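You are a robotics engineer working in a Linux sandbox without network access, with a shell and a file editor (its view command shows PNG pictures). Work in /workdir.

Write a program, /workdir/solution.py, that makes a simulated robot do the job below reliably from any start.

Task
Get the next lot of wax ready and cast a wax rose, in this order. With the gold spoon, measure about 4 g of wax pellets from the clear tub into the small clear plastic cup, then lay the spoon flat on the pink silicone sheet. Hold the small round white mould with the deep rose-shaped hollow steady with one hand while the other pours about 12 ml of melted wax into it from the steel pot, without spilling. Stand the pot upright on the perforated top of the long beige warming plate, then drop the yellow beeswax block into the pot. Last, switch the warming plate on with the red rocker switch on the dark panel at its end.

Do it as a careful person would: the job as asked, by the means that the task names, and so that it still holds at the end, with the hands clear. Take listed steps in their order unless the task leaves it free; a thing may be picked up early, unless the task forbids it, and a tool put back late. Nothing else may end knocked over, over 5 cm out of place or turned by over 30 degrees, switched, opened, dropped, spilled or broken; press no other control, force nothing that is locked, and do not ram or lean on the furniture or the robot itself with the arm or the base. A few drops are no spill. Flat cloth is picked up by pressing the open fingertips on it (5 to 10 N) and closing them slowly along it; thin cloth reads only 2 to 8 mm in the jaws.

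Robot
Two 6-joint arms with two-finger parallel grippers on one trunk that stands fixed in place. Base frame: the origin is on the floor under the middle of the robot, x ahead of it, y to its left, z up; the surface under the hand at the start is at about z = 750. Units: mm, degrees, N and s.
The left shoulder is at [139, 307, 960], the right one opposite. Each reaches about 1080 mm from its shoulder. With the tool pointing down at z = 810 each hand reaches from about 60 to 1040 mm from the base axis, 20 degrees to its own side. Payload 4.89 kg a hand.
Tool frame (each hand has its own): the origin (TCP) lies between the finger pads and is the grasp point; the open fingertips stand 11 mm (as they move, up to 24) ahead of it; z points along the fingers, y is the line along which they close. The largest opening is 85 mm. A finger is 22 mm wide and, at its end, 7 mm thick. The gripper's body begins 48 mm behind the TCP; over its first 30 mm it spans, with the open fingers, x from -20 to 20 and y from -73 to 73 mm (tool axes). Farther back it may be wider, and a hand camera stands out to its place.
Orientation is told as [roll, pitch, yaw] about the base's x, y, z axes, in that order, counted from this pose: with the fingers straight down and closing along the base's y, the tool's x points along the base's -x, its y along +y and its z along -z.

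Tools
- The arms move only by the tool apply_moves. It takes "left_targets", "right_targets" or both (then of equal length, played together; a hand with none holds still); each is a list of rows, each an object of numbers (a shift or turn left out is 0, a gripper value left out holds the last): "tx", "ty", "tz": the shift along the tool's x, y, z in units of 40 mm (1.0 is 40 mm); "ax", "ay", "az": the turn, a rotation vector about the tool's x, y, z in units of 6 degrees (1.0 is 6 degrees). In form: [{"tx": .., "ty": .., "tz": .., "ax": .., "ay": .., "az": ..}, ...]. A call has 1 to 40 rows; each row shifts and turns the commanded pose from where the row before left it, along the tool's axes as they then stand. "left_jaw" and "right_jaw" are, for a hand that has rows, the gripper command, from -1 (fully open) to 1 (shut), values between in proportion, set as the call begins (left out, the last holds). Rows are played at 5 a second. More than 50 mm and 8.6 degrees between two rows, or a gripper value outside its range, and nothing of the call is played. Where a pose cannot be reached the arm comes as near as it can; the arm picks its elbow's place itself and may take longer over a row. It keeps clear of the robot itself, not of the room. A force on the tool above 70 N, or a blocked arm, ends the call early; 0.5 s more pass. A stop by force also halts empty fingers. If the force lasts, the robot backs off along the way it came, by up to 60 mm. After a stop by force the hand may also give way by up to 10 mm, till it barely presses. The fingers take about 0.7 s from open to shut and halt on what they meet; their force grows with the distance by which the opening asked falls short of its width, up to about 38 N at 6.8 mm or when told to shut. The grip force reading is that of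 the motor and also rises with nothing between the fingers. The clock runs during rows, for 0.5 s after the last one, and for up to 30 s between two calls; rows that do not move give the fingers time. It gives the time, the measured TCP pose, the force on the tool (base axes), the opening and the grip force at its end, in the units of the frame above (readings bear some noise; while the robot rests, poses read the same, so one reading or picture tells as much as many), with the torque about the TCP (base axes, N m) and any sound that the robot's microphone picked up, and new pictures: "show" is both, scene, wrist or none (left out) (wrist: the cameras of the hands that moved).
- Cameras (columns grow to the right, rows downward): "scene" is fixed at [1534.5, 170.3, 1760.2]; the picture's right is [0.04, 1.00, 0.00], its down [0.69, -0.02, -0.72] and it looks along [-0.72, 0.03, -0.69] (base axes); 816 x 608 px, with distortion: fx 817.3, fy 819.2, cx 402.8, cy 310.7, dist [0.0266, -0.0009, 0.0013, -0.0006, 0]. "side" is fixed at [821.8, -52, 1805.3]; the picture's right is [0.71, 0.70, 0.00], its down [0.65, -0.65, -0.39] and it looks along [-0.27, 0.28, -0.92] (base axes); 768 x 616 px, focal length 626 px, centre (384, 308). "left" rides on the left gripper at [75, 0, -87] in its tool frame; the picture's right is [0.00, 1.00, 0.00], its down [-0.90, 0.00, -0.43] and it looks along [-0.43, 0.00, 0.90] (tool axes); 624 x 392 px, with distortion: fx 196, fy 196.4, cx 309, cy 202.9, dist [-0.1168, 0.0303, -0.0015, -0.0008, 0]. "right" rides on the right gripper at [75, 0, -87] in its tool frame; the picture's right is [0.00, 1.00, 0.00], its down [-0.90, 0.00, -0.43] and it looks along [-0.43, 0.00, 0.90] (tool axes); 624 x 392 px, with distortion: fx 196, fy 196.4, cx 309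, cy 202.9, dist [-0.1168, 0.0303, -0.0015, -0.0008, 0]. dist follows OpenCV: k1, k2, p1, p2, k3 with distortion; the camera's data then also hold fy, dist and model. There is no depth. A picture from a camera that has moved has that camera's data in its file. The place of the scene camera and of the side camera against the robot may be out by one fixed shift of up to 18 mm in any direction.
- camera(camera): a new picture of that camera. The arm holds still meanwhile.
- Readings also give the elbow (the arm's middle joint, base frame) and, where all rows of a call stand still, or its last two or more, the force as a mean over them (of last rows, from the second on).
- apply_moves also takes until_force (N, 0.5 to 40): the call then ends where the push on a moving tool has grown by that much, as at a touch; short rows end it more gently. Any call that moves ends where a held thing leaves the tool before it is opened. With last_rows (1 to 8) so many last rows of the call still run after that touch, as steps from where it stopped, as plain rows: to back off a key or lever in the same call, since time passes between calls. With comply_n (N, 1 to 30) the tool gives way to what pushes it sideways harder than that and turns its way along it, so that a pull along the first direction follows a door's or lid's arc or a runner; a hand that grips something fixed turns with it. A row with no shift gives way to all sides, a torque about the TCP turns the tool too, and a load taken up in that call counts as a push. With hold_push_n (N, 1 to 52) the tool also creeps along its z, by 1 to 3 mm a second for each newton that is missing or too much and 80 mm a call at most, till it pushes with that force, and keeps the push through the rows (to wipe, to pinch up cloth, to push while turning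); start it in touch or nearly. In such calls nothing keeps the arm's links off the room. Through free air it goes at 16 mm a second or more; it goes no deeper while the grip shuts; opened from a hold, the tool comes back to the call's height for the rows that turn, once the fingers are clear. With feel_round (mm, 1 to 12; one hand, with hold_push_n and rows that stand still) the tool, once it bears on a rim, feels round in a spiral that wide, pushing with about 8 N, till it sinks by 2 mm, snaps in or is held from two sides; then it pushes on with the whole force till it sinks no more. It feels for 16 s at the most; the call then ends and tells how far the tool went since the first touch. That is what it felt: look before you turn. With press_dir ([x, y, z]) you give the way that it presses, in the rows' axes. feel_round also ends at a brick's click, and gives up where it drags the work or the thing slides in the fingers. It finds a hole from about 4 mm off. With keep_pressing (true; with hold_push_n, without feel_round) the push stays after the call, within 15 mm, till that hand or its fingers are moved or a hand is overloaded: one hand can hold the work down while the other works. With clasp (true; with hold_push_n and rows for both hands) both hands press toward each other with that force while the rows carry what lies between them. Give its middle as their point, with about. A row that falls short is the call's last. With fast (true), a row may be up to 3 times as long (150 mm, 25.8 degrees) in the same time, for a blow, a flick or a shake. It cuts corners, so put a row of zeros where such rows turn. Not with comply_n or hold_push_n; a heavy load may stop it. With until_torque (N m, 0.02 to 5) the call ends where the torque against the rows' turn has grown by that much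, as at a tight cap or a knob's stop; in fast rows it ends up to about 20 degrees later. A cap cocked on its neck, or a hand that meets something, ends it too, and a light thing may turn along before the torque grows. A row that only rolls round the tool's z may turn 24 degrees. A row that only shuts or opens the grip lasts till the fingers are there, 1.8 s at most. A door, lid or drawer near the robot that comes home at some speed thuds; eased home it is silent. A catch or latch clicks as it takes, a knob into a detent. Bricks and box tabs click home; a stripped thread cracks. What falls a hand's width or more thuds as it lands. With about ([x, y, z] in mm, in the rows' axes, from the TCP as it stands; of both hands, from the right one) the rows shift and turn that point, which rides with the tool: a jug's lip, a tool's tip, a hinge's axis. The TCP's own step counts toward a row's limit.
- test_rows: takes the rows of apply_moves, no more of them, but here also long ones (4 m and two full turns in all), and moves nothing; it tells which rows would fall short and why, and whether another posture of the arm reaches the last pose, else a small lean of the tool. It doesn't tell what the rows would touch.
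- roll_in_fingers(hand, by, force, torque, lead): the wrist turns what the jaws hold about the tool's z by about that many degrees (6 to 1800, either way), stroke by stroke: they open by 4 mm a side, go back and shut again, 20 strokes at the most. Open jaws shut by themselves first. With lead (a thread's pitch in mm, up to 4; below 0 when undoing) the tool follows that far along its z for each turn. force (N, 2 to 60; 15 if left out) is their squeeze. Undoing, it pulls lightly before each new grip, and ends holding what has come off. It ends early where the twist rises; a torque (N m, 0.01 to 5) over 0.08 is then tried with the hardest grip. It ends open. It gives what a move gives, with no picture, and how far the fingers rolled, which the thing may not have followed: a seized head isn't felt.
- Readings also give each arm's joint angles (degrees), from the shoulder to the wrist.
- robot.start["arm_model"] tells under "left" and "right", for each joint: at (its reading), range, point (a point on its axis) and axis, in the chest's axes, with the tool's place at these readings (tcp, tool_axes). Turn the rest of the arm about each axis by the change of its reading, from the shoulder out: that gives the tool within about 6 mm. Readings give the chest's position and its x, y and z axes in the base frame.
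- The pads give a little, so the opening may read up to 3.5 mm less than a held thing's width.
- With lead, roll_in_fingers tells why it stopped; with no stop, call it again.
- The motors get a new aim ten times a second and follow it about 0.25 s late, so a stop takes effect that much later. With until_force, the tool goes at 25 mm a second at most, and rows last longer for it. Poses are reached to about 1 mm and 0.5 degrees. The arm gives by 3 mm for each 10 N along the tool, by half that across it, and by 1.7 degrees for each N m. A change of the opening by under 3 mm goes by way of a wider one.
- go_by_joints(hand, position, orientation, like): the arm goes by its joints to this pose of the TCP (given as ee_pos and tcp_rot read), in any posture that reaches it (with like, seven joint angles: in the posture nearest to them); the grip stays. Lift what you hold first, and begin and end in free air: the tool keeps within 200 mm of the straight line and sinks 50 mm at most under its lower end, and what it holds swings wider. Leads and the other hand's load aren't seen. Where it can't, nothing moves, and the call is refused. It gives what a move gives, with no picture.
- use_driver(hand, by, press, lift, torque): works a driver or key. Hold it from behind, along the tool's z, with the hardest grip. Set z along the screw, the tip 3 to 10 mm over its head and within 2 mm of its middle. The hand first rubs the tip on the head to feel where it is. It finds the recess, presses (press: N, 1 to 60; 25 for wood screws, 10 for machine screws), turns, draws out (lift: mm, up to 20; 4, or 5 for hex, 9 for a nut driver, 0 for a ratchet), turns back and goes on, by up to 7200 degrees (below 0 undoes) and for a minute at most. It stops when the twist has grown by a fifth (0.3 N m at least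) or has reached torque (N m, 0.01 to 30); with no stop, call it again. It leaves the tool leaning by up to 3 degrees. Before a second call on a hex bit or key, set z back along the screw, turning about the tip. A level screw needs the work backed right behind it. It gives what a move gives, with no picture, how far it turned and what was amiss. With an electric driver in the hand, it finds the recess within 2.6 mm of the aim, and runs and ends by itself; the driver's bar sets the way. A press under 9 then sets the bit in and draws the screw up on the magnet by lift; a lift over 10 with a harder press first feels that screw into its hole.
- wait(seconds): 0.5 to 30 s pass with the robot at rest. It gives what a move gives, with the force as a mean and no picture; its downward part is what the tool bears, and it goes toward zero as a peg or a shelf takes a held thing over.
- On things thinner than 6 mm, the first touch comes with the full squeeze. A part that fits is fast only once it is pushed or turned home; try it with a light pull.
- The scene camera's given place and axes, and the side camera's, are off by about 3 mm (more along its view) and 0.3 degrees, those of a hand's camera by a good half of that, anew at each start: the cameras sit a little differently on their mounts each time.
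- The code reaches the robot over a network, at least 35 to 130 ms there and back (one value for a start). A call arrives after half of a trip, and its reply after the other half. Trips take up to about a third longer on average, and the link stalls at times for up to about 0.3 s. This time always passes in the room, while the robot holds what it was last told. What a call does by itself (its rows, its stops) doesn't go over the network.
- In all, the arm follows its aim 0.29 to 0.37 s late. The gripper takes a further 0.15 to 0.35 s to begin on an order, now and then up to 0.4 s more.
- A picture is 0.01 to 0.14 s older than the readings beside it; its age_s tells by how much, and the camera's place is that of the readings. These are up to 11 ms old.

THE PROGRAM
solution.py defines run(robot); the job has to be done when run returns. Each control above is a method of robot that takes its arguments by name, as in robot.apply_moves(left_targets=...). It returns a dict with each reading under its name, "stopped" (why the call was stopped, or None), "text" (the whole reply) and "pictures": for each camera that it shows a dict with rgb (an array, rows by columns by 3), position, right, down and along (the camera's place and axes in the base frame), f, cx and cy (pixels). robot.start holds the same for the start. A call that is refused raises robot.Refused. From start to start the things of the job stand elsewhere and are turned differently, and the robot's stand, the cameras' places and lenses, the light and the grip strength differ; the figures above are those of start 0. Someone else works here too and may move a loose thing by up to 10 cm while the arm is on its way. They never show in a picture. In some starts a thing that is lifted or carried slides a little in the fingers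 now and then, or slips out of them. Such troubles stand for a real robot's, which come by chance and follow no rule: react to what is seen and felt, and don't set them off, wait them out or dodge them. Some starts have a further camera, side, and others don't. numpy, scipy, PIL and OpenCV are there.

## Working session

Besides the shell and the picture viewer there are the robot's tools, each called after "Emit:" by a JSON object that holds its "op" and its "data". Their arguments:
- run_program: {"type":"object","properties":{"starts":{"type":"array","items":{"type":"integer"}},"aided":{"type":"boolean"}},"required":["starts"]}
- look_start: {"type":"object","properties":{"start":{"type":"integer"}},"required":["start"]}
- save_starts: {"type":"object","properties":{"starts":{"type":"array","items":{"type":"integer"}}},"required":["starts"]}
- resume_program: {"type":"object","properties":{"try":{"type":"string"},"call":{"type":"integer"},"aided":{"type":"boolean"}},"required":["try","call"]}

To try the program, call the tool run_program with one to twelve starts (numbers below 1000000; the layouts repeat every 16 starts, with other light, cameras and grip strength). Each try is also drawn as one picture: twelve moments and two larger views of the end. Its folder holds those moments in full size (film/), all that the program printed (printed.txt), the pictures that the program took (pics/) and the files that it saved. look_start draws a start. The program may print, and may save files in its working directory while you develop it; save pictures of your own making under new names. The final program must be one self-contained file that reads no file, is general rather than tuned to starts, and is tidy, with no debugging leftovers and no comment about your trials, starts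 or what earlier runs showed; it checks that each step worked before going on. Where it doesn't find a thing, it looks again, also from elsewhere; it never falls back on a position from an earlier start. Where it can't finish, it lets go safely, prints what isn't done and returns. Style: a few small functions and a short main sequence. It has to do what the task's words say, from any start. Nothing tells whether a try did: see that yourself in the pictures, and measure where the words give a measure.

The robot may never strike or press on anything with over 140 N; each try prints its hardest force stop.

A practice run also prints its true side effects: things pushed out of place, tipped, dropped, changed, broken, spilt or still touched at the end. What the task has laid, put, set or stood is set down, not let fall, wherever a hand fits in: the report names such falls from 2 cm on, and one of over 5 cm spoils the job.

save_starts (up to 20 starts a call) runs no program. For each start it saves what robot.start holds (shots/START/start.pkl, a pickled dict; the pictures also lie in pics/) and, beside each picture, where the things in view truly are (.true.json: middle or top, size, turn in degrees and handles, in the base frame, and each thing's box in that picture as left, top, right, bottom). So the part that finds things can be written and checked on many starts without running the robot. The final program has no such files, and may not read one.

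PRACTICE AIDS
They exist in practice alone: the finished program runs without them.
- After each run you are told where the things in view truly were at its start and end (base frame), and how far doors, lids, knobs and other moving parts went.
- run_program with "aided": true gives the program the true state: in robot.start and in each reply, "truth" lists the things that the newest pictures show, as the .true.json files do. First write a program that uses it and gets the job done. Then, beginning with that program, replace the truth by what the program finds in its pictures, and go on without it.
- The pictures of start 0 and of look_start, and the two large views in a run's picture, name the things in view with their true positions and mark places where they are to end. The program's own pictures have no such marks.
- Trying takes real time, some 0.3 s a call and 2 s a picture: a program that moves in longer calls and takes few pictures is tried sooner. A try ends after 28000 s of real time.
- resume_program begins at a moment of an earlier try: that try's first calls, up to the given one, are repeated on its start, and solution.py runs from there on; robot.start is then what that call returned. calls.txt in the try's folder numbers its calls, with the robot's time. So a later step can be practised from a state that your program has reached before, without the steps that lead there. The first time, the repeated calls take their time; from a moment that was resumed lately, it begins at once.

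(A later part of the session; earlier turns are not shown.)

View /tmp/m_scene0.png

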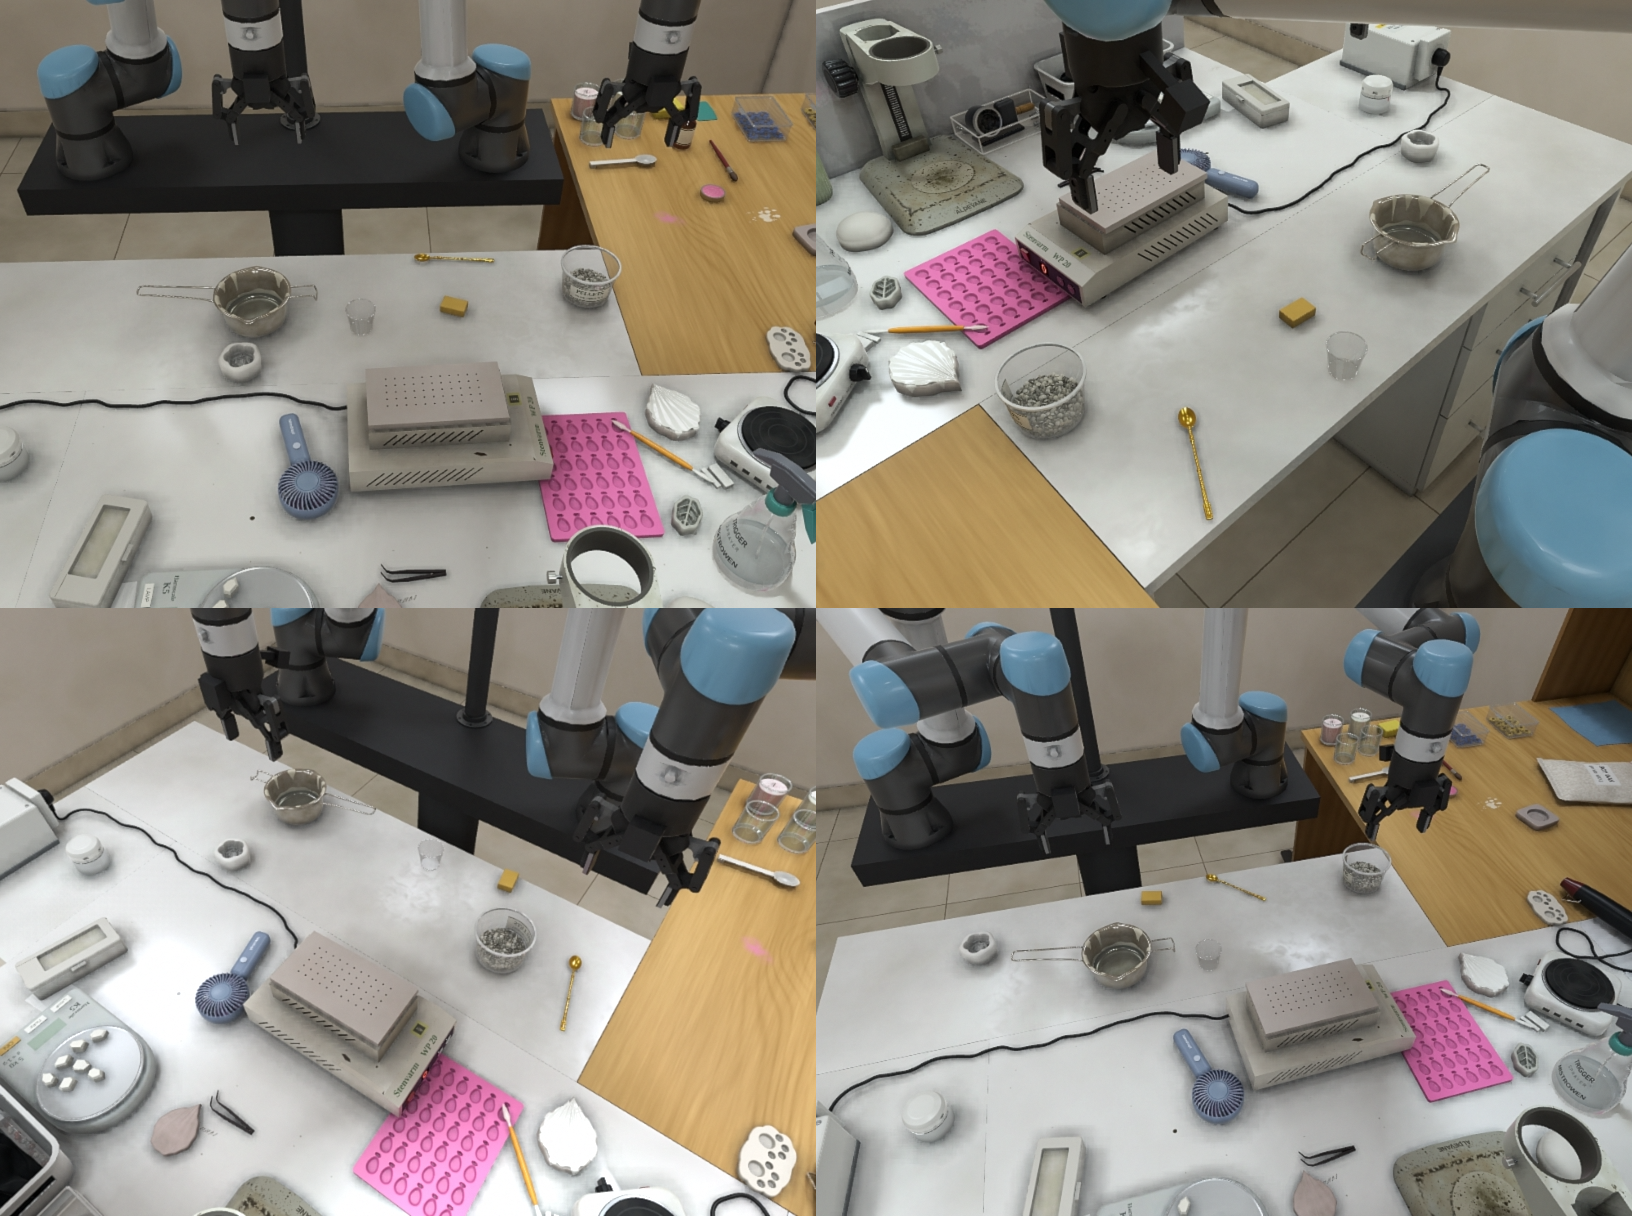

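View /tmp/m_scene2.png

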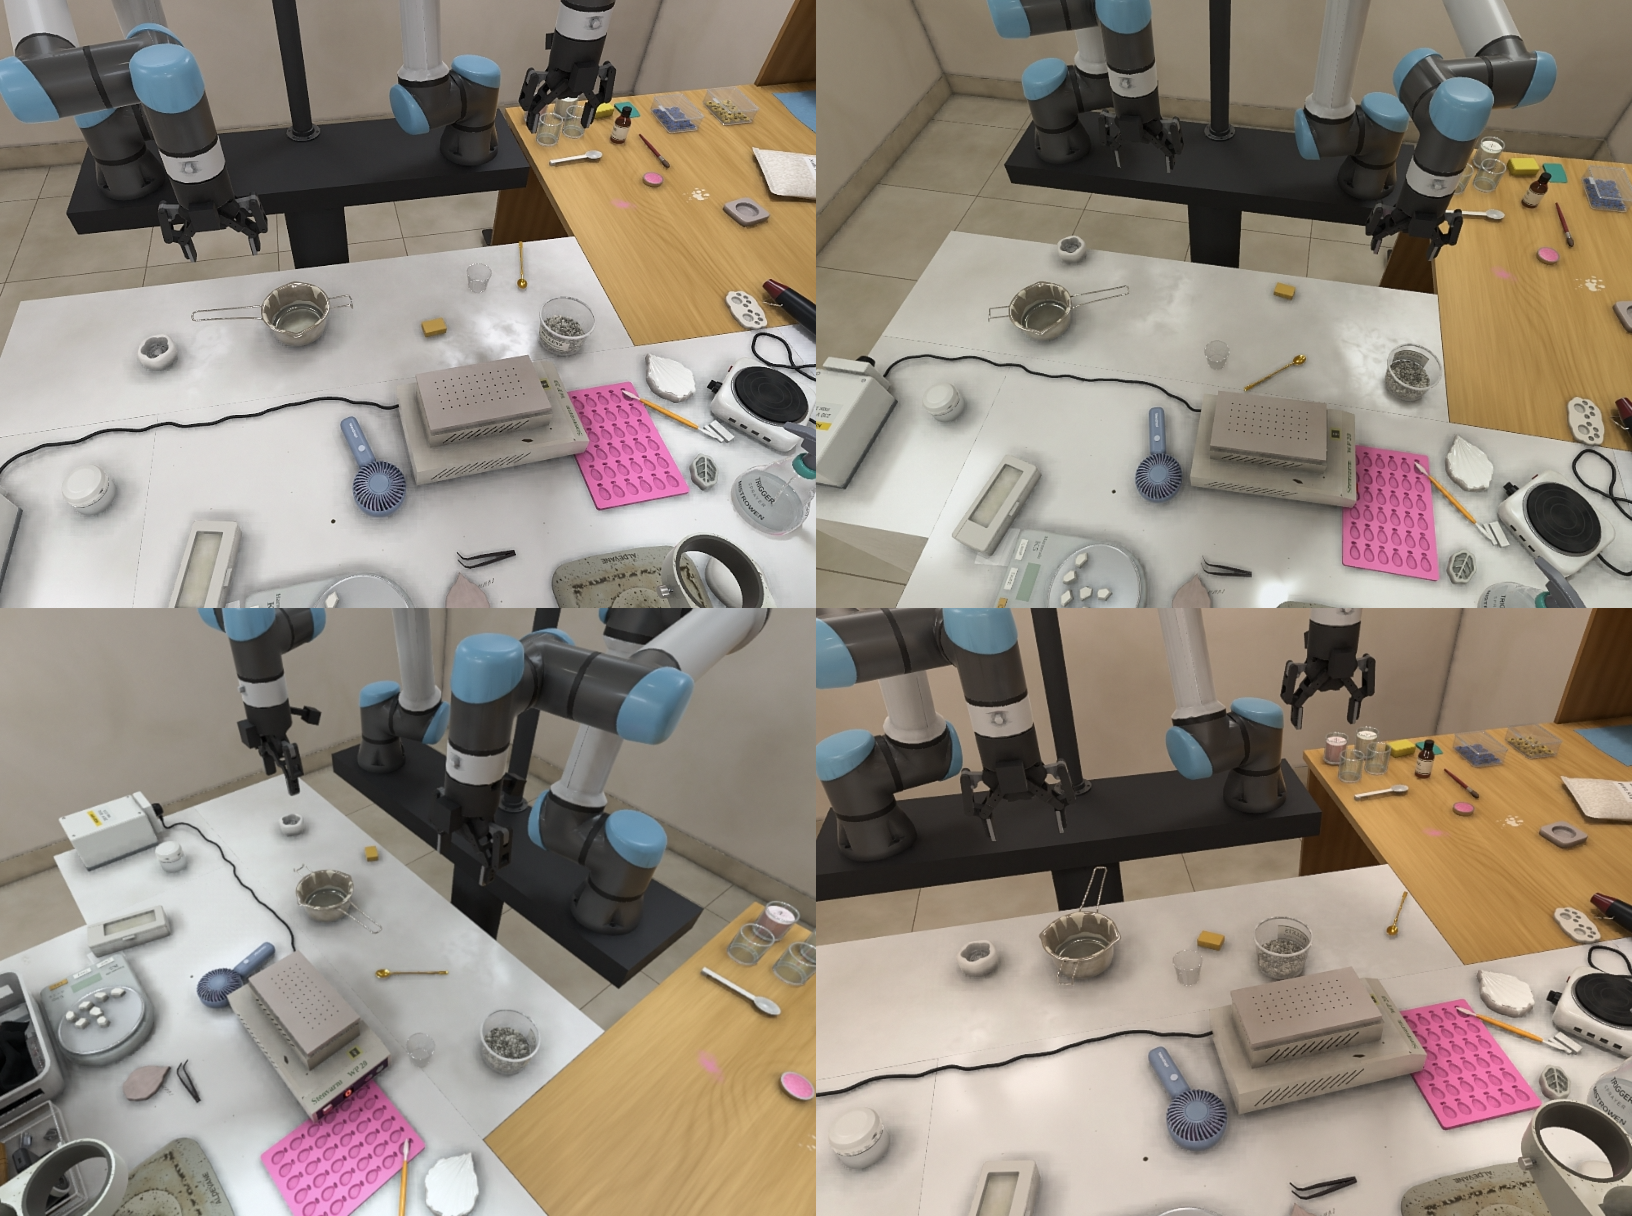

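```bash
cd /workdir; python3 -c "
import cv2,numpy as np,pickle
for cam in ['side']:
  for part in range(4):
    ims=[cv2.imread(f'shots/{i}/pics/000_{cam}.png') for i in range(part*4,part*4+4)]
    print([i.shape for i in ims])
    ims=[cv2.resize(i,(768,616)) for i in ims]
    cv2.imwrite(f'/tmp/m_{cam}{part}.png',np.vstack([np.hstack(ims[:2]),np.hstack(ims[2:])]))
for i in range(16):
    s=pickle.load(open(f'shots/{i}/start.pkl','rb'))
    p=s['pictures']['side'];print(i,p['position'],p['along'],p['f'],p.get('dist'), s['pictures']['left']['dist'],s['pictures']['left']['cx'],s['pictures']['scene']['rgb'].shape)
"
```

```text
[(616, 768, 3), (616, 768, 3), (616, 768, 3), (616, 768, 3)]
[(616, 768, 3), (616, 768, 3), (616, 768, 3), (616, 768, 3)]
[(616, 768, 3), (616, 768, 3), (616, 768, 3), (616, 768, 3)]
[(616, 768, 3), (616, 768, 3), (616, 768, 3), (616, 768, 3)]
0 [ 821.8  -52.  1805.3] [-0.2741  0.2757 -0.9213] 626.1 None [-0.1168  0.0303 -0.0015 -0.0008  0.    ] 309.0 (608, 816, 3)
1 [ 743.   381.2 1861.6] [-0.2702 -0.1652 -0.9485] 446.3 None [-0.1168  0.0303 -0.0015 -0.0008  0.    ] 309.0 (608, 816, 3)
2 [ 172.3  177.6 1845.8] [ 0.278  -0.0488 -0.9593] 618.7 None [-0.1168  0.0303 -0.0015 -0.0008  0.    ] 309.0 (608, 816, 3)
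3 [ 265.3  222.  1947.6] [ 0.1529 -0.1186 -0.9811] 451.0 None [-0.1168  0.0303 -0.0015 -0.0008  0.    ] 309.0 (608, 816, 3)
4 [ 253.4   18.6 1955.1] [ 0.2416  0.0199 -0.9702] 638.8 None [-0.1168  0.0303 -0.0015 -0.0008  0.    ] 309.0 (608, 816, 3)
5 [ 595.9  300.1 1991.6] [-0.099  -0.1615 -0.9819] 434.2 None [-0.1168  0.0303 -0.0015 -0.0008  0.    ] 309.0 (608, 816, 3)
6 [ 817.3  191.6 1883.5] [-0.2509 -0.048  -0.9668] 557.1 None [-0.1168  0.0303 -0.0015 -0.0008  0.    ] 309.0 (608, 816, 3)
7 [ 689.3  357.6 1981.2] [-0.1919 -0.1485 -0.9701] 447.2 None [-0.1168  0.0303 -0.0015 -0.0008  0.    ] 309.0 (608, 816, 3)
8 [ 389.5  163.8 1915.1] [ 0.2362 -0.144  -0.961 ] 423.8 None [-0.1168  0.0303 -0.0015 -0.0008  0.    ] 309.0 (608, 816, 3)
9 [ 969.4   43.3 2295.9] [-0.2768  0.0702 -0.9583] 846.2 None [-0.1168  0.0303 -0.0015 -0.0008  0.    ] 309.0 (608, 816, 3)
10 [ 969.5 -104.3 2226.7] [-0.3375  0.1241 -0.9331] 716.4 None [-0.1168  0.0303 -0.0015 -0.0008  0.    ] 309.0 (608, 816, 3)
11 [ 746.4  439.8 1950.6] [-0.2455 -0.1782 -0.9529] 483.5 None [-0.1168  0.0303 -0.0015 -0.0008  0.    ] 309.0 (608, 816, 3)
12 [ 247.7  -88.1 1908.3] [ 0.3001  0.2095 -0.9306] 584.8 None [-0.1168  0.0303 -0.0015 -0.0008  0.    ] 309.0 (608, 816, 3)
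13 [ 682.6   56.8 1964.9] [-0.1767  0.0896 -0.9802] 572.0 None [-0.1168  0.0303 -0.0015 -0.0008  0.    ] 309.0 (608, 816, 3)
14 [ 629.2  187.7 1910.2] [ 0.0237  0.0169 -0.9996] 505.1 None [-0.1168  0.0303 -0.0015 -0.0008  0.    ] 309.0 (608, 816, 3)
15 [ 177.2  162.1 1875.6] [ 0.2627 -0.1136 -0.9582] 473.4 None [-0.1168  0.0303 -0.0015 -0.0008  0.    ] 309.0 (608, 816, 3)
```

View /tmp/m_side1.png

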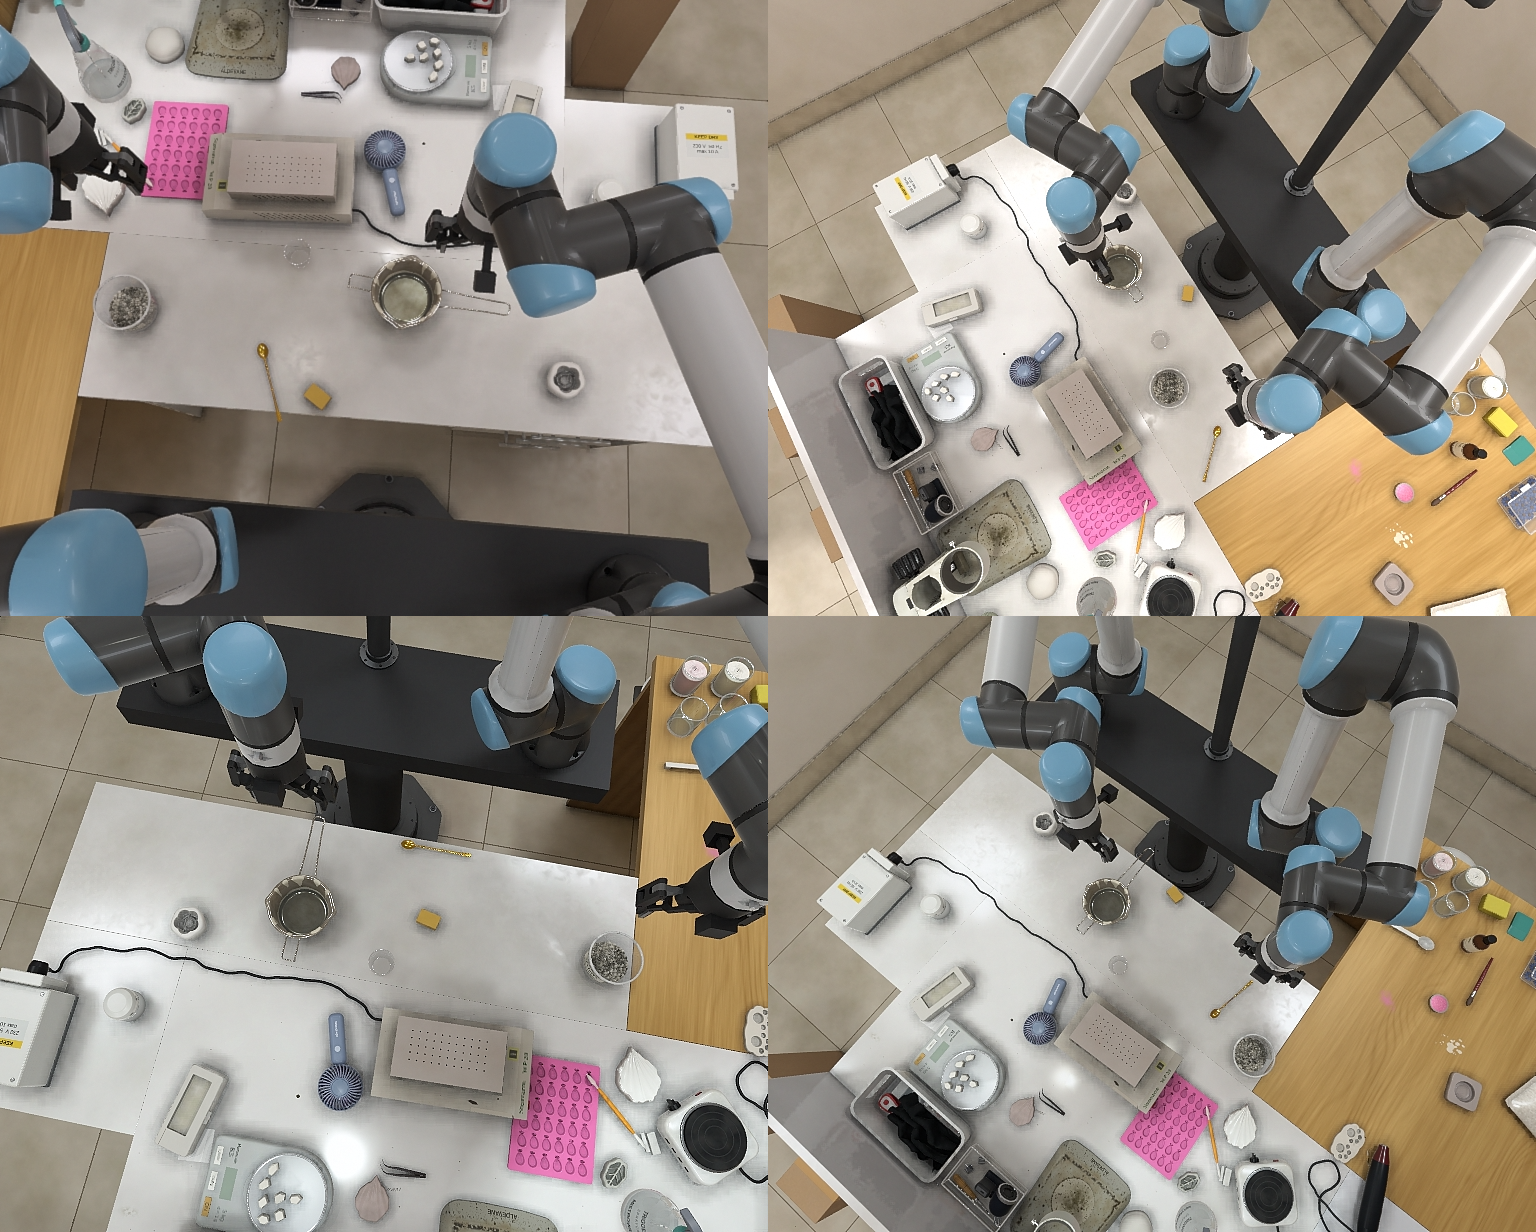

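```bash
mkdir -p /workdir/dev && cd /workdir && cat > dev/base.py <<'EOF'
import numpy as np, cv2, pickle, time
from scipy.spatial.transform import Rotation as Rot
R0=np.diag([-1.,1,-1])
def rpy(r,p,y): return Rot.from_euler('xyz',[r,p,y],degrees=True).as_matrix()@R0
def rv(v): return Rot.from_rotvec(np.radians(np.asarray(v,float))).as_matrix()
def unit(v): v=np.asarray(v,float); return v/np.linalg.norm(v)
class Bot:
    def __init__(s,robot):
        s.r=robot; s.last=robot.start; s.shots=[]
    def pose(s,h):
        return np.array(s.last[h+'_ee_pos'],float), rpy(*s.last[h+'_tcp_rot'])
    def rows(s,h,way,step=40,turn=7,start=None):
        p,R=start or s.pose(h); out=[]
        for q,Q in way:
            q=np.asarray(q,float)
            w=Rot.from_matrix(R.T@Q).as_rotvec(degrees=True)
            n=max(1,int(np.ceil(max(np.linalg.norm(q-p)/step,np.linalg.norm(w)/turn))))
            d=(q-p)/n
            for i in range(n):
                t=R.T@d/40; a=w/n/6
                out.append(dict(tx=t[0],ty=t[1],tz=t[2],ax=a[0],ay=a[1],az=a[2]))
                R=R@rv(w/n)
            p,R=q,Q
        return [{k:float(v) for k,v in r.items()} for r in out]
    def go(s,h,*way,step=40,turn=7,jaw=None,show=None,hold=0,**kw):
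        rows=s.rows(h,way,step,turn)+[{'tx':0.0}]*hold
        while rows:
            a={h+'_targets':rows[:40]}; rows=rows[40:]
            if jaw is not None: a[h+'_jaw']=jaw
            if show and not rows: a['show']=show
            s.last=s.r.apply_moves(**a,**kw)
            if s.last['stopped']: print('STOP',s.last['stopped']); break
        if show: 
            for c,p in s.last['pictures'].items(): s.shots.append((c,p,{k:v for k,v in s.last.items() if k!='pictures' and k not in('left','right','scene','side')}))
        if way:
            p,R=s.pose(h); e=np.linalg.norm(p-way[-1][0]); ea=Rot.from_matrix(R.T@way[-1][1]).magnitude()*57.3
            if e>2 or ea>1: print('off',h,np.round(p-way[-1][0],1),round(ea,1))
        return s.last
    def cam(s,c):
        r=s.r.camera(camera=c); s.shots.append((c,r['pictures'][c],{k:v for k,v in r.items() if k!='pictures' and k not in('left','right','scene','side')})); return r
    def save(s,name='shots.pkl'):
        pickle.dump(s.shots,open(name,'wb'))
def campose(eye,target,yaw):
    """tool pose that puts the hand camera at eye, looking at target; yaw = heading of picture's down"""
    al=unit(np.asarray(target,float)-eye)
    d=np.array([np.cos(np.radians(yaw)),np.sin(np.radians(yaw)),0]); 
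    right=unit(np.cross(d,al)); down=np.cross(al,right)
    C=np.array([[0,1,0],[-.902,0,-.432],[-.432,0,.902]]).T
    R=np.array([right,down,al]).T@C.T
    R=Rot.from_matrix(R).as_matrix()
    return np.asarray(eye,float)-R@np.array([75,0,-87.]),R
def things(r): 
    t=r['truth']
    if isinstance(t,dict): t=t.get('things',t)
    return {x['name']:x for x in t}
EOF
cat > /tmp/e1.py <<'EOF'
def run(robot):
    b=Bot(robot)
    print(robot.start.keys()); print(robot.start['truth'])
    print([m for m in dir(robot) if not m.startswith('_')])
    T=things(robot.start)
    def look(h,name,height,off=(0,0),yaw=0,dz=0):
        c=np.array(T[name]['centre'],float)+[0,0,dz]
        p,R=campose(c+[off[0],off[1],height],c,yaw)
        r=b.go(h,(p,R),show='wrist'); print(name,len(b.shots),r['time_s'],r[h+'_ee_pos'],r[h+'_joint angles'])
        return r
    r=look('left','tub of wax pellets',200); print(r['text']); print(r['truth'])
    look('left','tub of wax pellets',140)
    look('left','tub of wax pellets',160,(-70,0))
    look('left','tub of wax pellets',260)
    look('left','gold wax spoon',250)
    look('left','gold wax spoon',130)
    look('left','gold wax spoon',130,(-60,0))
    look('left','yellow beeswax block',150)
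    b.go('left',([500,300,1000],rpy(0,0,0)))
    look('right','steel melting pot',300)
    look('right','steel melting pot',170,(0,40))
    look('right','steel melting pot',170,(-90,40))
    look('right','steel melting pot',170,(0,-100))
    look('right','white rose mould',170)
    look('right','white rose mould',120)
    b.go('right',([500,-200,1050],rpy(0,0,0)))
    look('left','small weighing cup',200)
    look('left','small weighing cup',130)
    look('left','small weighing cup',130,(-70,0))
    b.go('left',([600,300,1050],rpy(0,0,0)))
    p,R=campose(np.array([777,247,1100.]),[777,247,859],0); b.go('left',(p,R),show='wrist')
    p,R=campose(np.array([800,470,1000.]),[800,470,750],0); b.go('left',(p,R),show='wrist')
    p,R=campose(np.array([800,540,920.]),[800,410,780],-90); r=b.go('left',(p,R),show='both')
    print(r['truth'])
    b.save()
EOF
cat dev/base.py /tmp/e1.py > solution.py
```

```text
(no output)
```

Emit:
{"op": "run_program", "data": {"starts": [0], "aided": true}}

```text
start 0: the program ran to its end; ended at 43 s after 23 calls; force stops 0; side effects: none; picture: runs/002_start0/film.png
truly, at the start (base frame, mm): gold wax spoon middle [354.0, 311.0, 753.0], turned 86.0 degrees; tub of wax pellets middle [455.0, 546.0, 785.0], turned 37.0 degrees; small weighing cup middle [530.0, 136.0, 773.0], turned -88.0 degrees; pink silicone mould sheet middle [850.0, 475.0, 754.0], turned -89.0 degrees; steel melting pot middle [500.0, -90.0, 788.0], turned -90.0 degrees; white rose mould middle [623.0, -62.0, 768.0], turned 1.0 degrees; warming plate top top [777.0, 247.0, 859.0], turned -90.0 degrees; yellow beeswax block middle [490.0, 302.0, 758.0], turned 68.0 degrees; white wax petal middle [741.0, 621.0, 771.0], turned -73.0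 degrees; white petal veiner middle [741.0, 621.0, 760.0], turned -73.0 degrees
truly, at the end (base frame, mm): gold wax spoon middle [354.0, 311.0, 753.0], turned 86.0 degrees; tub of wax pellets middle [443.0, 546.0, 785.0], turned 38.0 degrees; small weighing cup middle [607.0, 126.0, 773.0], turned -91.0 degrees; pink silicone mould sheet middle [850.0, 475.0, 754.0], turned -89.0 degrees; steel melting pot middle [500.0, -90.0, 788.0], turned -90.0 degrees; white rose mould middle [623.0, -62.0, 768.0], turned 1.0 degrees; warming plate top top [777.0, 247.0, 859.0], turned -90.0 degrees; yellow beeswax block middle [490.0, 302.0, 758.0], turned 68.0 degrees; red warming plate switch middle [837.0, 412.0, 781.0], turned to -10.0 degrees (shut -10.0, open 10.0); warming plate plus key middle [752.0, 408.0, 781.0], slid to -0.0 (shut 0.0, open 2.0); warming plate minus key middle [727.0, 407.0, 781.0], slid to -0.0 (shut 0.0, open 2.0); orange modelling tool middle [817.0, 588.0, 760.0], turned -132.0 degrees; warming plate middle [788.0, 263.0, 804.0], turned -88.0 degrees; white wax petal middle [741.0, 621.0, 771.0], turned -73.0 degrees; white petal veiner middle [741.0, 621.0, 760.0], turned -73.0 degrees; small grey leaf mould middle [929.0, 593.0, 759.0], turned -28.0 degrees
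truly, parts that move: hot plate knob turns from 0 (shut) to 240 (open) degrees: 0 at the start, 0 to 0 on the way, 0 at the end; fan button slides from 0 (shut) to 2 (open) mm: -0 at the start, -0 to -0 on the way, -0 at the end; fan rotor turns from 0 (shut) to 360 (open) degrees: 0 at the start, 0 to 0 on the way, 0 at the end; dial turns from 0 (shut) to 355 (open) degrees: 0 at the start, 0 to 0 on the way, 0 at the end; wick case lid turns from 0 (shut) to 125 (open) degrees: -0 at the start, -0 to -0 on the way, -0 at the end; sprung tweezer leaf turns from 0 (shut) to 6 (open) degrees: -0 at the start, -0 to -0 on the way, -0 at the end; ring clamp screw turns from 0 (shut) to 360 (open) degrees: 0 at the start, 0 to 0 on the way, 0 at the end; red warming plate switch turns from -10 (shut) to 10 (open) degrees: -10 at the start, -10 to -10 on the way, -10 at the end
spoon', 'centre': [354.0, 311.0, 753.0], 'size': [150.0, 21.0, 10.0], 'yaw': 86.0, 'tilt': 2, 'foot_top_z': [745.0, 761.0]}, {'name': 'tub of wax pellets', 'centre': [443.0, 546.0, 785.0], 'size': [100.0, 98.0, 70.0], 'yaw': 38.0, 'tilt': 0, 'foot_top_z': [750.0, 820.0]}, {'name': 'small weighing cup', 'centre': [607.0, 126.0, 773.0], 'size': [52.0, 52.0, 45.0], 'yaw': -91.0, 'tilt': 0, 'foot_top_z': [750.0, 795.0]}, {'name': 'pink silicone mould sheet', 'centre': [850.0, 475.0, 754.0], 'size': [158.0, 216.0, 8.0], 'yaw': -89.0, 'tilt': 0, 'foot_top_z': [750.0, 758.0]}, {'name': 'steel melting pot', 'centre': [500.0, -90.0, 788.0], 'size': [307.0, 148.0, 76.0], 'yaw': -90.0, 'tilt': 0, 'foot_top_z': [750.0, 826.0], 'handles': [[500.0, -190.0, 819.0]]}, {'name': 'white rose mould', 'centre': [623.0, -62.0, 768.0], 'size': [66.0, 66.0, 36.0], 'yaw': 1.0, 'tilt': 0, 'foot_top_z': [750.0, 786.0]}, {'name':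 'warming plate top', 'top': [777.0, 247.0, 859.0], 'size': [180.0, 96.0], 'yaw': -90.0}, {'name': 'yellow beeswax block', 'centre': [490.0, 302.0, 758.0], 'size': [45.0, 30.0, 16.0], 'yaw': 68.0, 'tilt': 0, 'foot_top_z': [750.0, 766.0]}, {'name': 'red warming plate switch', 'centre': [837.0, 412.0, 781.0], 'handles': [[837.0, 416.0, 786.0]], 'moves': 'turns', 'axis': [1.0, 0.04, 0.0], 'pivot': [837.0, 411.0, 781.0], 'now': -10.0, 'shut_open': [-10.0, 10.0]}, {'name': 'warming plate plus key', 'centre': [752.0, 408.0, 781.0], 'handles': [[752.0, 409.0, 781.0]], 'moves': 'slides', 'axis': [0.04, -1.0, 0.0], 'now': -0.0, 'shut_open': [0.0, 2.0]}, {'name': 'warming plate minus key', 'centre': [727.0, 407.0, 781.0], 'handles': [[727.0, 409.0, 781.0]], 'moves': 'slides', 'axis': [0.04, -1.0, 0.0], 'now': -0.0, 'shut_open': [0.0, 2.0]}, {'name': 'orange modelling tool', 'centre': [817.0, 588.0, 760.0], 'size': [172.0, 9.0, 9.0], 'yaw': -132.0, 'tilt': 6, 'foot_top_z': [752.0, 768.0]}, {'name': 'warming plate', 'centre': [788.0, 263.0, 804.0], 'size': [291.0, 164.0, 109.0], 'yaw': -88.0, 'tilt': 0, 'foot_top_z': [750.0, 859.0]}, {'name': 'white wax petal', 'centre': [741.0, 621.0, 771.0], 'size': [77.0, 100.0, 2.0], 'yaw': -73.0, 'tilt': 1, 'foot_top_z': [769.0, 772.0]}, {'name': 'white petal veiner', 'centre': [741.0, 621.0, 760.0], 'size': [82.0, 106.0, 19.0], 'yaw': -73.0, 'tilt': 0, 'foot_top_z': [750.0, 769.0]}, {'name': 'small grey leaf mould', 'centre': [929.0, 593.0, 759.0], 'size': [58.0, 40.0, 18.0], 'yaw': -28.0, 'tilt': 0, 'foot_top_z': [750.0, 768.0]}]
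```

```bash
cd /workdir/runs/002_start0; ls . pics film; cat calls.txt; cut -c1-900 printed.txt
```

```text
.:
calls.txt
film
film.png
pics
printed.txt
shots.pkl
solution.py

film:
00_0s.png
01_6s.png
02_6s.png
03_12s.png
04_19s.png
05_26s.png
06_26s.png
07_33s.png
08_39s.png
09_43s.png
10_43s.png
11_43s.png

pics:
000_left.json
000_left.png
000_right.json
000_right.png
000_scene.json
000_scene.png
000_side.json
000_side.png
001_left.json
001_left.png
002_left.json
002_left.png
003_left.json
003_left.png
004_left.json
004_left.png
006_left.json
006_left.png
007_left.json
007_left.png
008_left.json
008_left.png
009_left.json
009_left.png
012_right.json
012_right.png
013_right.json
013_right.png
014_right.json
014_right.png
016_right.json
016_right.png
017_right.json
017_right.png
018_right.json
018_right.png
021_left.json
021_left.png
022_left.json
022_left.png
023_left.json
023_left.png
026_left.json
026_left.png
027_left.json
027_left.png
029_left.json
029_left.png
029_scene.json
029_scene.png
1 1.9 s apply_moves
2 3.0 s apply_moves
3 4.5 s apply_moves
4 6.1 s apply_moves
5 8.2 s apply_moves
6 9.4 s apply_moves
7 11.0 s apply_moves
8 12.4 s apply_moves
9 14.3 s apply_moves
10 16.0 s apply_moves
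11 17.4 s apply_moves
12 18.9 s apply_moves
13 21.2 s apply_moves
14 22.8 s apply_moves
15 23.9 s apply_moves
16 26.3 s apply_moves
17 29.1 s apply_moves
18 30.1 s apply_moves
19 32.6 s apply_moves
20 34.9 s apply_moves
21 37.1 s apply_moves
22 39.2 s apply_moves
23 42.8 s apply_moves
dict_keys(['stopped', 'text', 'time_s', 'left_ee_pos', 'left_tcp_rot', 'left_wrist_force', 'left_moment', 'left_gripper_width', 'left_grip_force', 'left_joint angles', 'left_elbow', 'right_ee_pos', 'right_tcp_rot', 'right_wrist_force', 'right_moment', 'right_gripper_width', 'right_grip_force', 'right_joint angles', 'right_elbow', 'chest position', 'chest axes', 'truth', 'pictures', 'arm_model'])
[{'name': 'gold wax spoon', 'centre': [354.0, 311.0, 753.0], 'size': [150.0, 21.0, 10.0], 'yaw': 86.0, 'tilt': 2, 'foot_top_z': [745.0, 761.0]}, {'name': 'tub of wax pellets', 'centre': [455.0, 546.0, 785.0], 'size': [100.0, 98.0, 70.0], 'yaw': 37.0, 'tilt': 0, 'foot_top_z': [750.0, 820.0]}, {'name': 'small weighing cup', 'centre': [530.0, 136.0, 773.0], 'size': [52.0, 52.0, 45.0], 'yaw': -88.0, 'tilt': 0, 'foot_top_z': [750.0, 795.0]}, {'name': 'pink silicone mould sheet', 'centre': [850.0, 475.0, 754.0], 'size': [158.0, 216.0, 8.0], 'yaw': -89.0, 'tilt': 0, 'foot_top_z': [750.0, 758.0]}, {'name': 'steel melting pot', 'centre': [500.0, -90.0, 788.0], 'size': [307.0, 148.0, 76.0], 'yaw': -90.0, 'tilt': 0, 'foot_top_z': [750.0, 826.0], 'handles': [[500.0, -190.0, 819.0]]}, {'name': 'white rose mould', 'centre': [623.0, -62.0, 768.0], 'size': [66.0, 66.0, 36.0], 'yaw': 1.0, 'tilt': 0, 'foo
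['Refused', 'start']
tub of wax pellets 1 1.9 [484.0, 545.2, 874.1] [-27.6, 16.7, 0.0, 110.3, 103.9, 101.7, -25.0]
time_s: 1.9
left_ee_pos: [484.0, 545.2, 874.1]
left_tcp_rot: [0.2, 25.7, 0.2]
left_wrist_force: [-1.2, -0.6, 0.8]
left_moment: [0.03, 0.03, 0.0]
left_gripper_width: 85.2
left_grip_force: 0.1
left_joint angles: [-27.6, 16.7, 0.0, 110.3, 103.9, 101.7, -25.0]
left_elbow: [168.1, 472.5, 1369.9]
right_ee_pos: [474.1, 8.2, 1106.7]
right_tcp_rot: [0.0, -0.1, 0.0]
right_wrist_force: [-0.2, 0.2, 0.2]
right_moment: [0.02, -0.01, 0.03]
right_gripper_width: 85.1
right_grip_force: 0.2
right_joint angles: [33.0, 12.1, 0.0, 81.9, 94.0, 90.0, 33.0]
right_elbow: [130.5, -364.4, 1376.8]
left joints allow a turn about the tool's z of: [150.0, -200.0]
chest position: [-0.2, -0.1, 960.0]
chest axes: [[1.0, -0.0001, 0.0002], [0.0001, 1.0, 0.0002], [-0.0002, -0.0002, 1.0]]
[{'name': 'gold wax spoon', 'centre': [354.0, 311.0, 753.0], 'size': [150.0, 21.0, 10.0], 'yaw': 86.0, 'tilt': 2, 'foot_top_z': [745.0, 761.0]}, {'name': 'tub of wax pellets', 'centre': [455.0, 546.0, 785.0], 'size': [100.0, 98.0, 70.0], 'yaw': 37.0, 'tilt': 0, 'foot_top_z': [750.0, 820.0]}, {'name': 'small weighing cup', 'centre': [530.0, 136.0, 773.0], 'size': [52.0, 52.0, 45.0], 'yaw': -88.0, 'tilt': 0, 'foot_top_z': [750.0, 795.0]}, {'name': 'pink silicone mould sheet', 'centre': [850.0, 475.0, 754.0], 'size': [158.0, 216.0, 8.0], 'yaw': -89.0, 'tilt': 0, 'foot_top_z': [750.0, 758.0]}, {'name': 'steel melting pot', 'centre': [500.0, -90.0, 788.0], 'size': [307.0, 148.0, 76.0], 'yaw': -90.0, 'tilt': 0, 'foot_top_z': [750.0, 826.0], 'handles': [[500.0, -190.0, 819.0]]}, {'name': 'white rose mould', 'centre': [623.0, -62.0, 768.0], 'size': [66.0, 66.0, 36.0], 'yaw': 1.0, 'tilt': 0, 'foo
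off left [ 1.5 -1.3 10.7] 0.7
tub of wax pellets 2 3.0 [486.6, 544.7, 824.8] [-27.2, 21.7, 0.0, 112.6, 111.1, 102.1, -24.7]
off left [ -0.2   1.1 -11.3] 1.0
tub of wax pellets 3 4.5 [456.8, 547.1, 844.2] [-36.4, 5.8, 0.0, 132.7, 136.7, 90.2, -36.5]
tub of wax pellets 4 6.1 [483.4, 545.3, 935.0] [-27.6, 11.8, 0.0, 106.1, 95.0, 101.6, -25.2]
gold wax spoon 5 8.2 [384.1, 311.6, 891.2] [-3.3, 2.1, 0.0, 124.2, 100.8, 91.6, -2.9]
gold wax spoon 6 9.4 [384.8, 311.9, 773.2] [-3.5, 17.0, 0.0, 130.9, 122.1, 91.5, -3.1]
gold wax spoon 7 11.0 [367.6, 309.9, 794.0] [-4.6, 2.5, 0.0, 150.0, 152.1, 89.8, -4.6]
off left [1.1 0.4 2.1] 0.4
yellow beeswax block 8 12.4 [521.2, 302.4, 799.2] [-1.6, 27.5, 0.0, 107.4, 108.9, 90.8, -1.5]
off left [ 0.8 -0.9 -2.1] 0.2
steel melting pot 9 16.0 [529.7, -89.8, 978.4] [18.2, 25.2, 0.0, 80.5, 81.1, 82.2, 16.4]
off right [ 1.4 -1.4  1.2] 0.2
steel melting pot 10 17.4 [531.5, -76.8, 851.3] [23.2, 36.7, 0.0, 82.1, 90.1, 91.1, 26.5]
off right [-0.7  0.2 -3.3] 0.2
steel melting pot 11 18.9 [486.8, -69.2, 872.2] [30.8, 21.7, 0.0, 105.7, 122.2, 102.2, 31.1]
steel melting pot 12 21.2 [529.8, -133.3, 863.5] [4.0, 26.3, 0.0, 102.3, 101.7, 60.6, -10.1]
white rose mould 13 22.8 [652.4, -61.3, 826.8] [17.4, 49.1, 0.0, 63.7, 87.9, 82.7, 16.0]
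white rose mould 14 23.9 [652.9, -61.2, 776.7] [17.5, 52.4, 0.0, 65.4, 92.9, 82.8, 15.6]
off right [-2.5 -1.3 -2.7] 0.5
off left [-2.1  1.7  0.6] 0.5
small weighing cup 15 29.1 [558.0, 137.7, 862.7] [13.4, 31.4, 0.0, 89.2, 96.0, 84.1, 12.4]
small weighing cup 16 30.1 [560.2, 137.5, 793.4] [13.4, 37.3, 0.0, 91.2, 103.3, 84.2, 11.9]
off left [ 0.1 -2.6 -1.7] 0.2
small weighing cup 17 32.6 [539.1, 133.4, 817.9] [17.3, 23.9, 0.0, 114.7, 141.2, 90.8, 17.2]
off left [-0.5 -0.3  3.7] 0.4
off left [-3.4 -0.1 -1.1] 0.4
off left [-1.7  2.1 -2.4] 0.3
[{'name': 'gold wax spoon', 'centre': [354.0, 311.0, 753.0], 'size': [150.0, 21.0, 10.0], 'yaw': 86.0, 'tilt': 2, 'foot_top_z': [745.0, 761.0]}, {'name': 'tub of wax pellets', 'centre': [443.0, 546.0, 785.0], 'size': [100.0, 98.0, 70.0], 'yaw': 38.0, 'tilt': 0, 'foot_top_z': [750.0, 820.0]}, {'name': 'small weighing cup', 'centre': [607.0, 126.0, 773.0], 'size': [52.0, 52.0, 45.0], 'yaw': -91.0, 'tilt': 0, 'foot_top_z': [750.0, 795.0]}, {'name': 'pink silicone mould sheet', 'centre': [850.0, 475.0, 754.0], 'size': [158.0, 216.0, 8.0], 'yaw': -89.0, 'tilt': 0, 'foot_top_z': [750.0, 758.0]}, {'name': 'steel melting pot', 'centre': [500.0, -90.0, 788.0], 'size': [307.0, 148.0, 76.0], 'yaw': -90.0, 'tilt': 0, 'foot_top_z': [750.0, 826.0], 'handles': [[500.0, -190.0, 819.0]]}, {'name': 'white rose mould', 'centre': [623.0, -62.0, 768.0], 'size': [66.0, 66.0, 36.0], 'yaw': 1.0, 'tilt': 0, 'foo
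```

View /workdir/runs/002_start0/film.png

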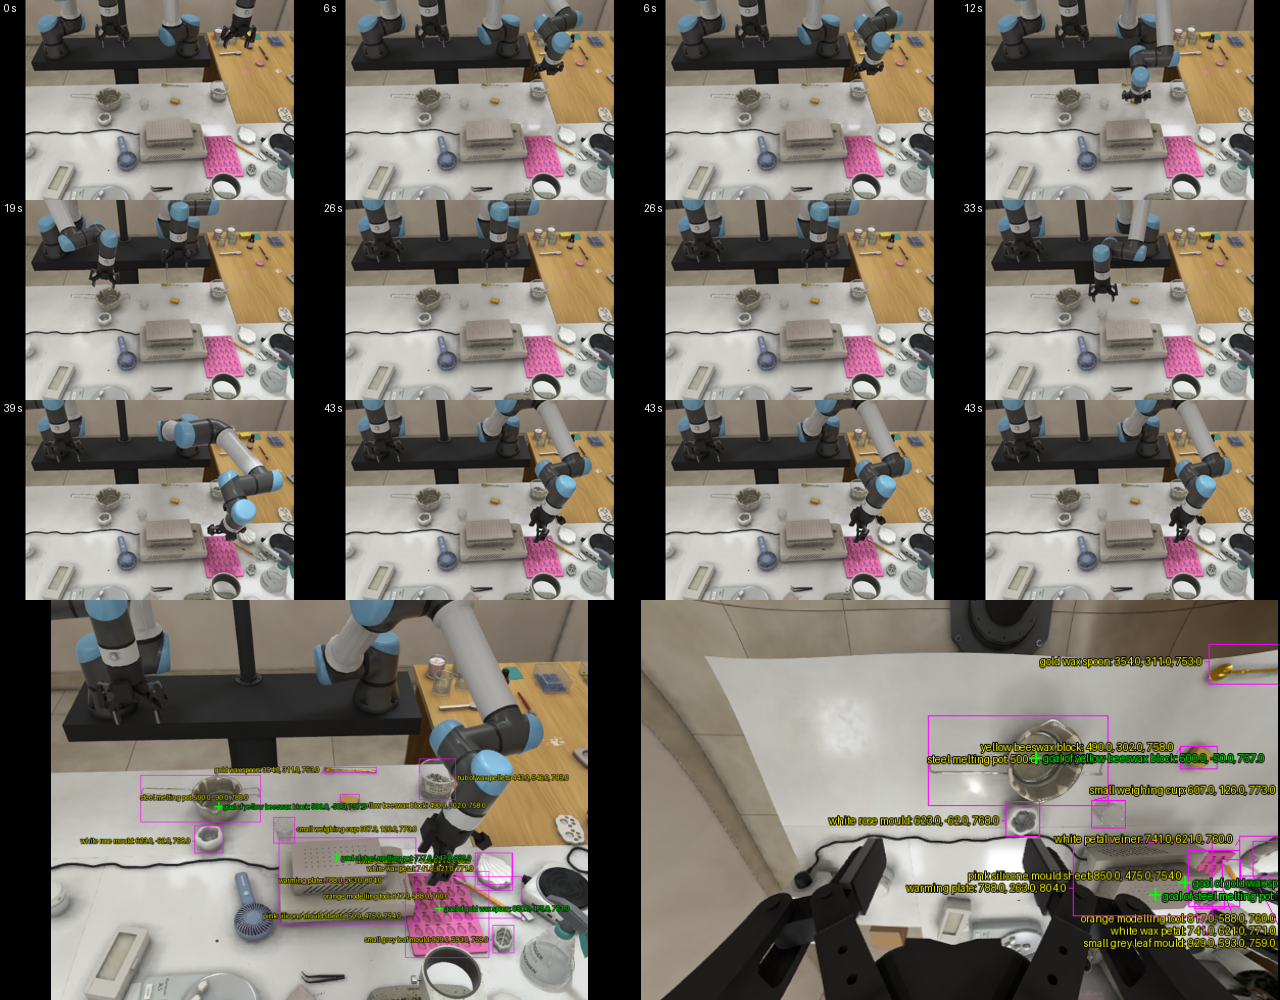

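```bash
cd /workdir; cat > dev/mont.py <<'EOF'
import sys,cv2,numpy as np
def mont(ims,cols,out,scale=1,labels=None):
    h=max(i.shape[0] for i in ims); w=max(i.shape[1] for i in ims)
    rows=(len(ims)+cols-1)//cols
    M=np.zeros((rows*int(h*scale),cols*int(w*scale),3),np.uint8)
    for k,i in enumerate(ims):
        if i.ndim==2: i=np.dstack([i]*3)
        i=cv2.resize(i,None,fx=scale,fy=scale,interpolation=cv2.INTER_CUBIC)[:int(h*scale),:int(w*scale)].copy()
        if labels: cv2.putText(i,str(labels[k]),(4,14),0,.5,(0,255,255),1)
        y,x=(k//cols)*int(h*scale),(k%cols)*int(w*scale)
        M[y:y+i.shape[0],x:x+i.shape[1]]=i
    cv2.imwrite(out,M)
if __name__=='__main__':
    out,cols,scale=sys.argv[1],int(sys.argv[2]),float(sys.argv[3]); crop=None; fs=sys.argv[4:]
    if ',' in fs[0]: crop=list(map(int,fs[0].split(','))); fs=fs[1:]
    ims=[cv2.imread(f) for f in fs]
    if crop: ims=[i[crop[1]:crop[3],crop[0]:crop[2]] for i in ims]
    mont(ims,cols,out,scale,[f.split('/')[-1] for f in fs])
EOF
cd runs/002_start0/pics; python3 ../../../dev/mont.py /tmp/a.png 3 2 170,80,450,320 001_left.png 002_left.png 003_left.png 007_left.png 008_left.png 009_left.png; python3 ../../../dev/mont.py /tmp/b.png 2 1.3 012_right.png 013_right.png 014_right.png 016_right.png 017_right.png 018_right.png;  python3 ../../../dev/mont.py /tmp/c.png 2 1.3 021_left.png 022_left.png 023_left.png 026_left.png 027_left.png 029_left.png
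```

```text
(no output)
```

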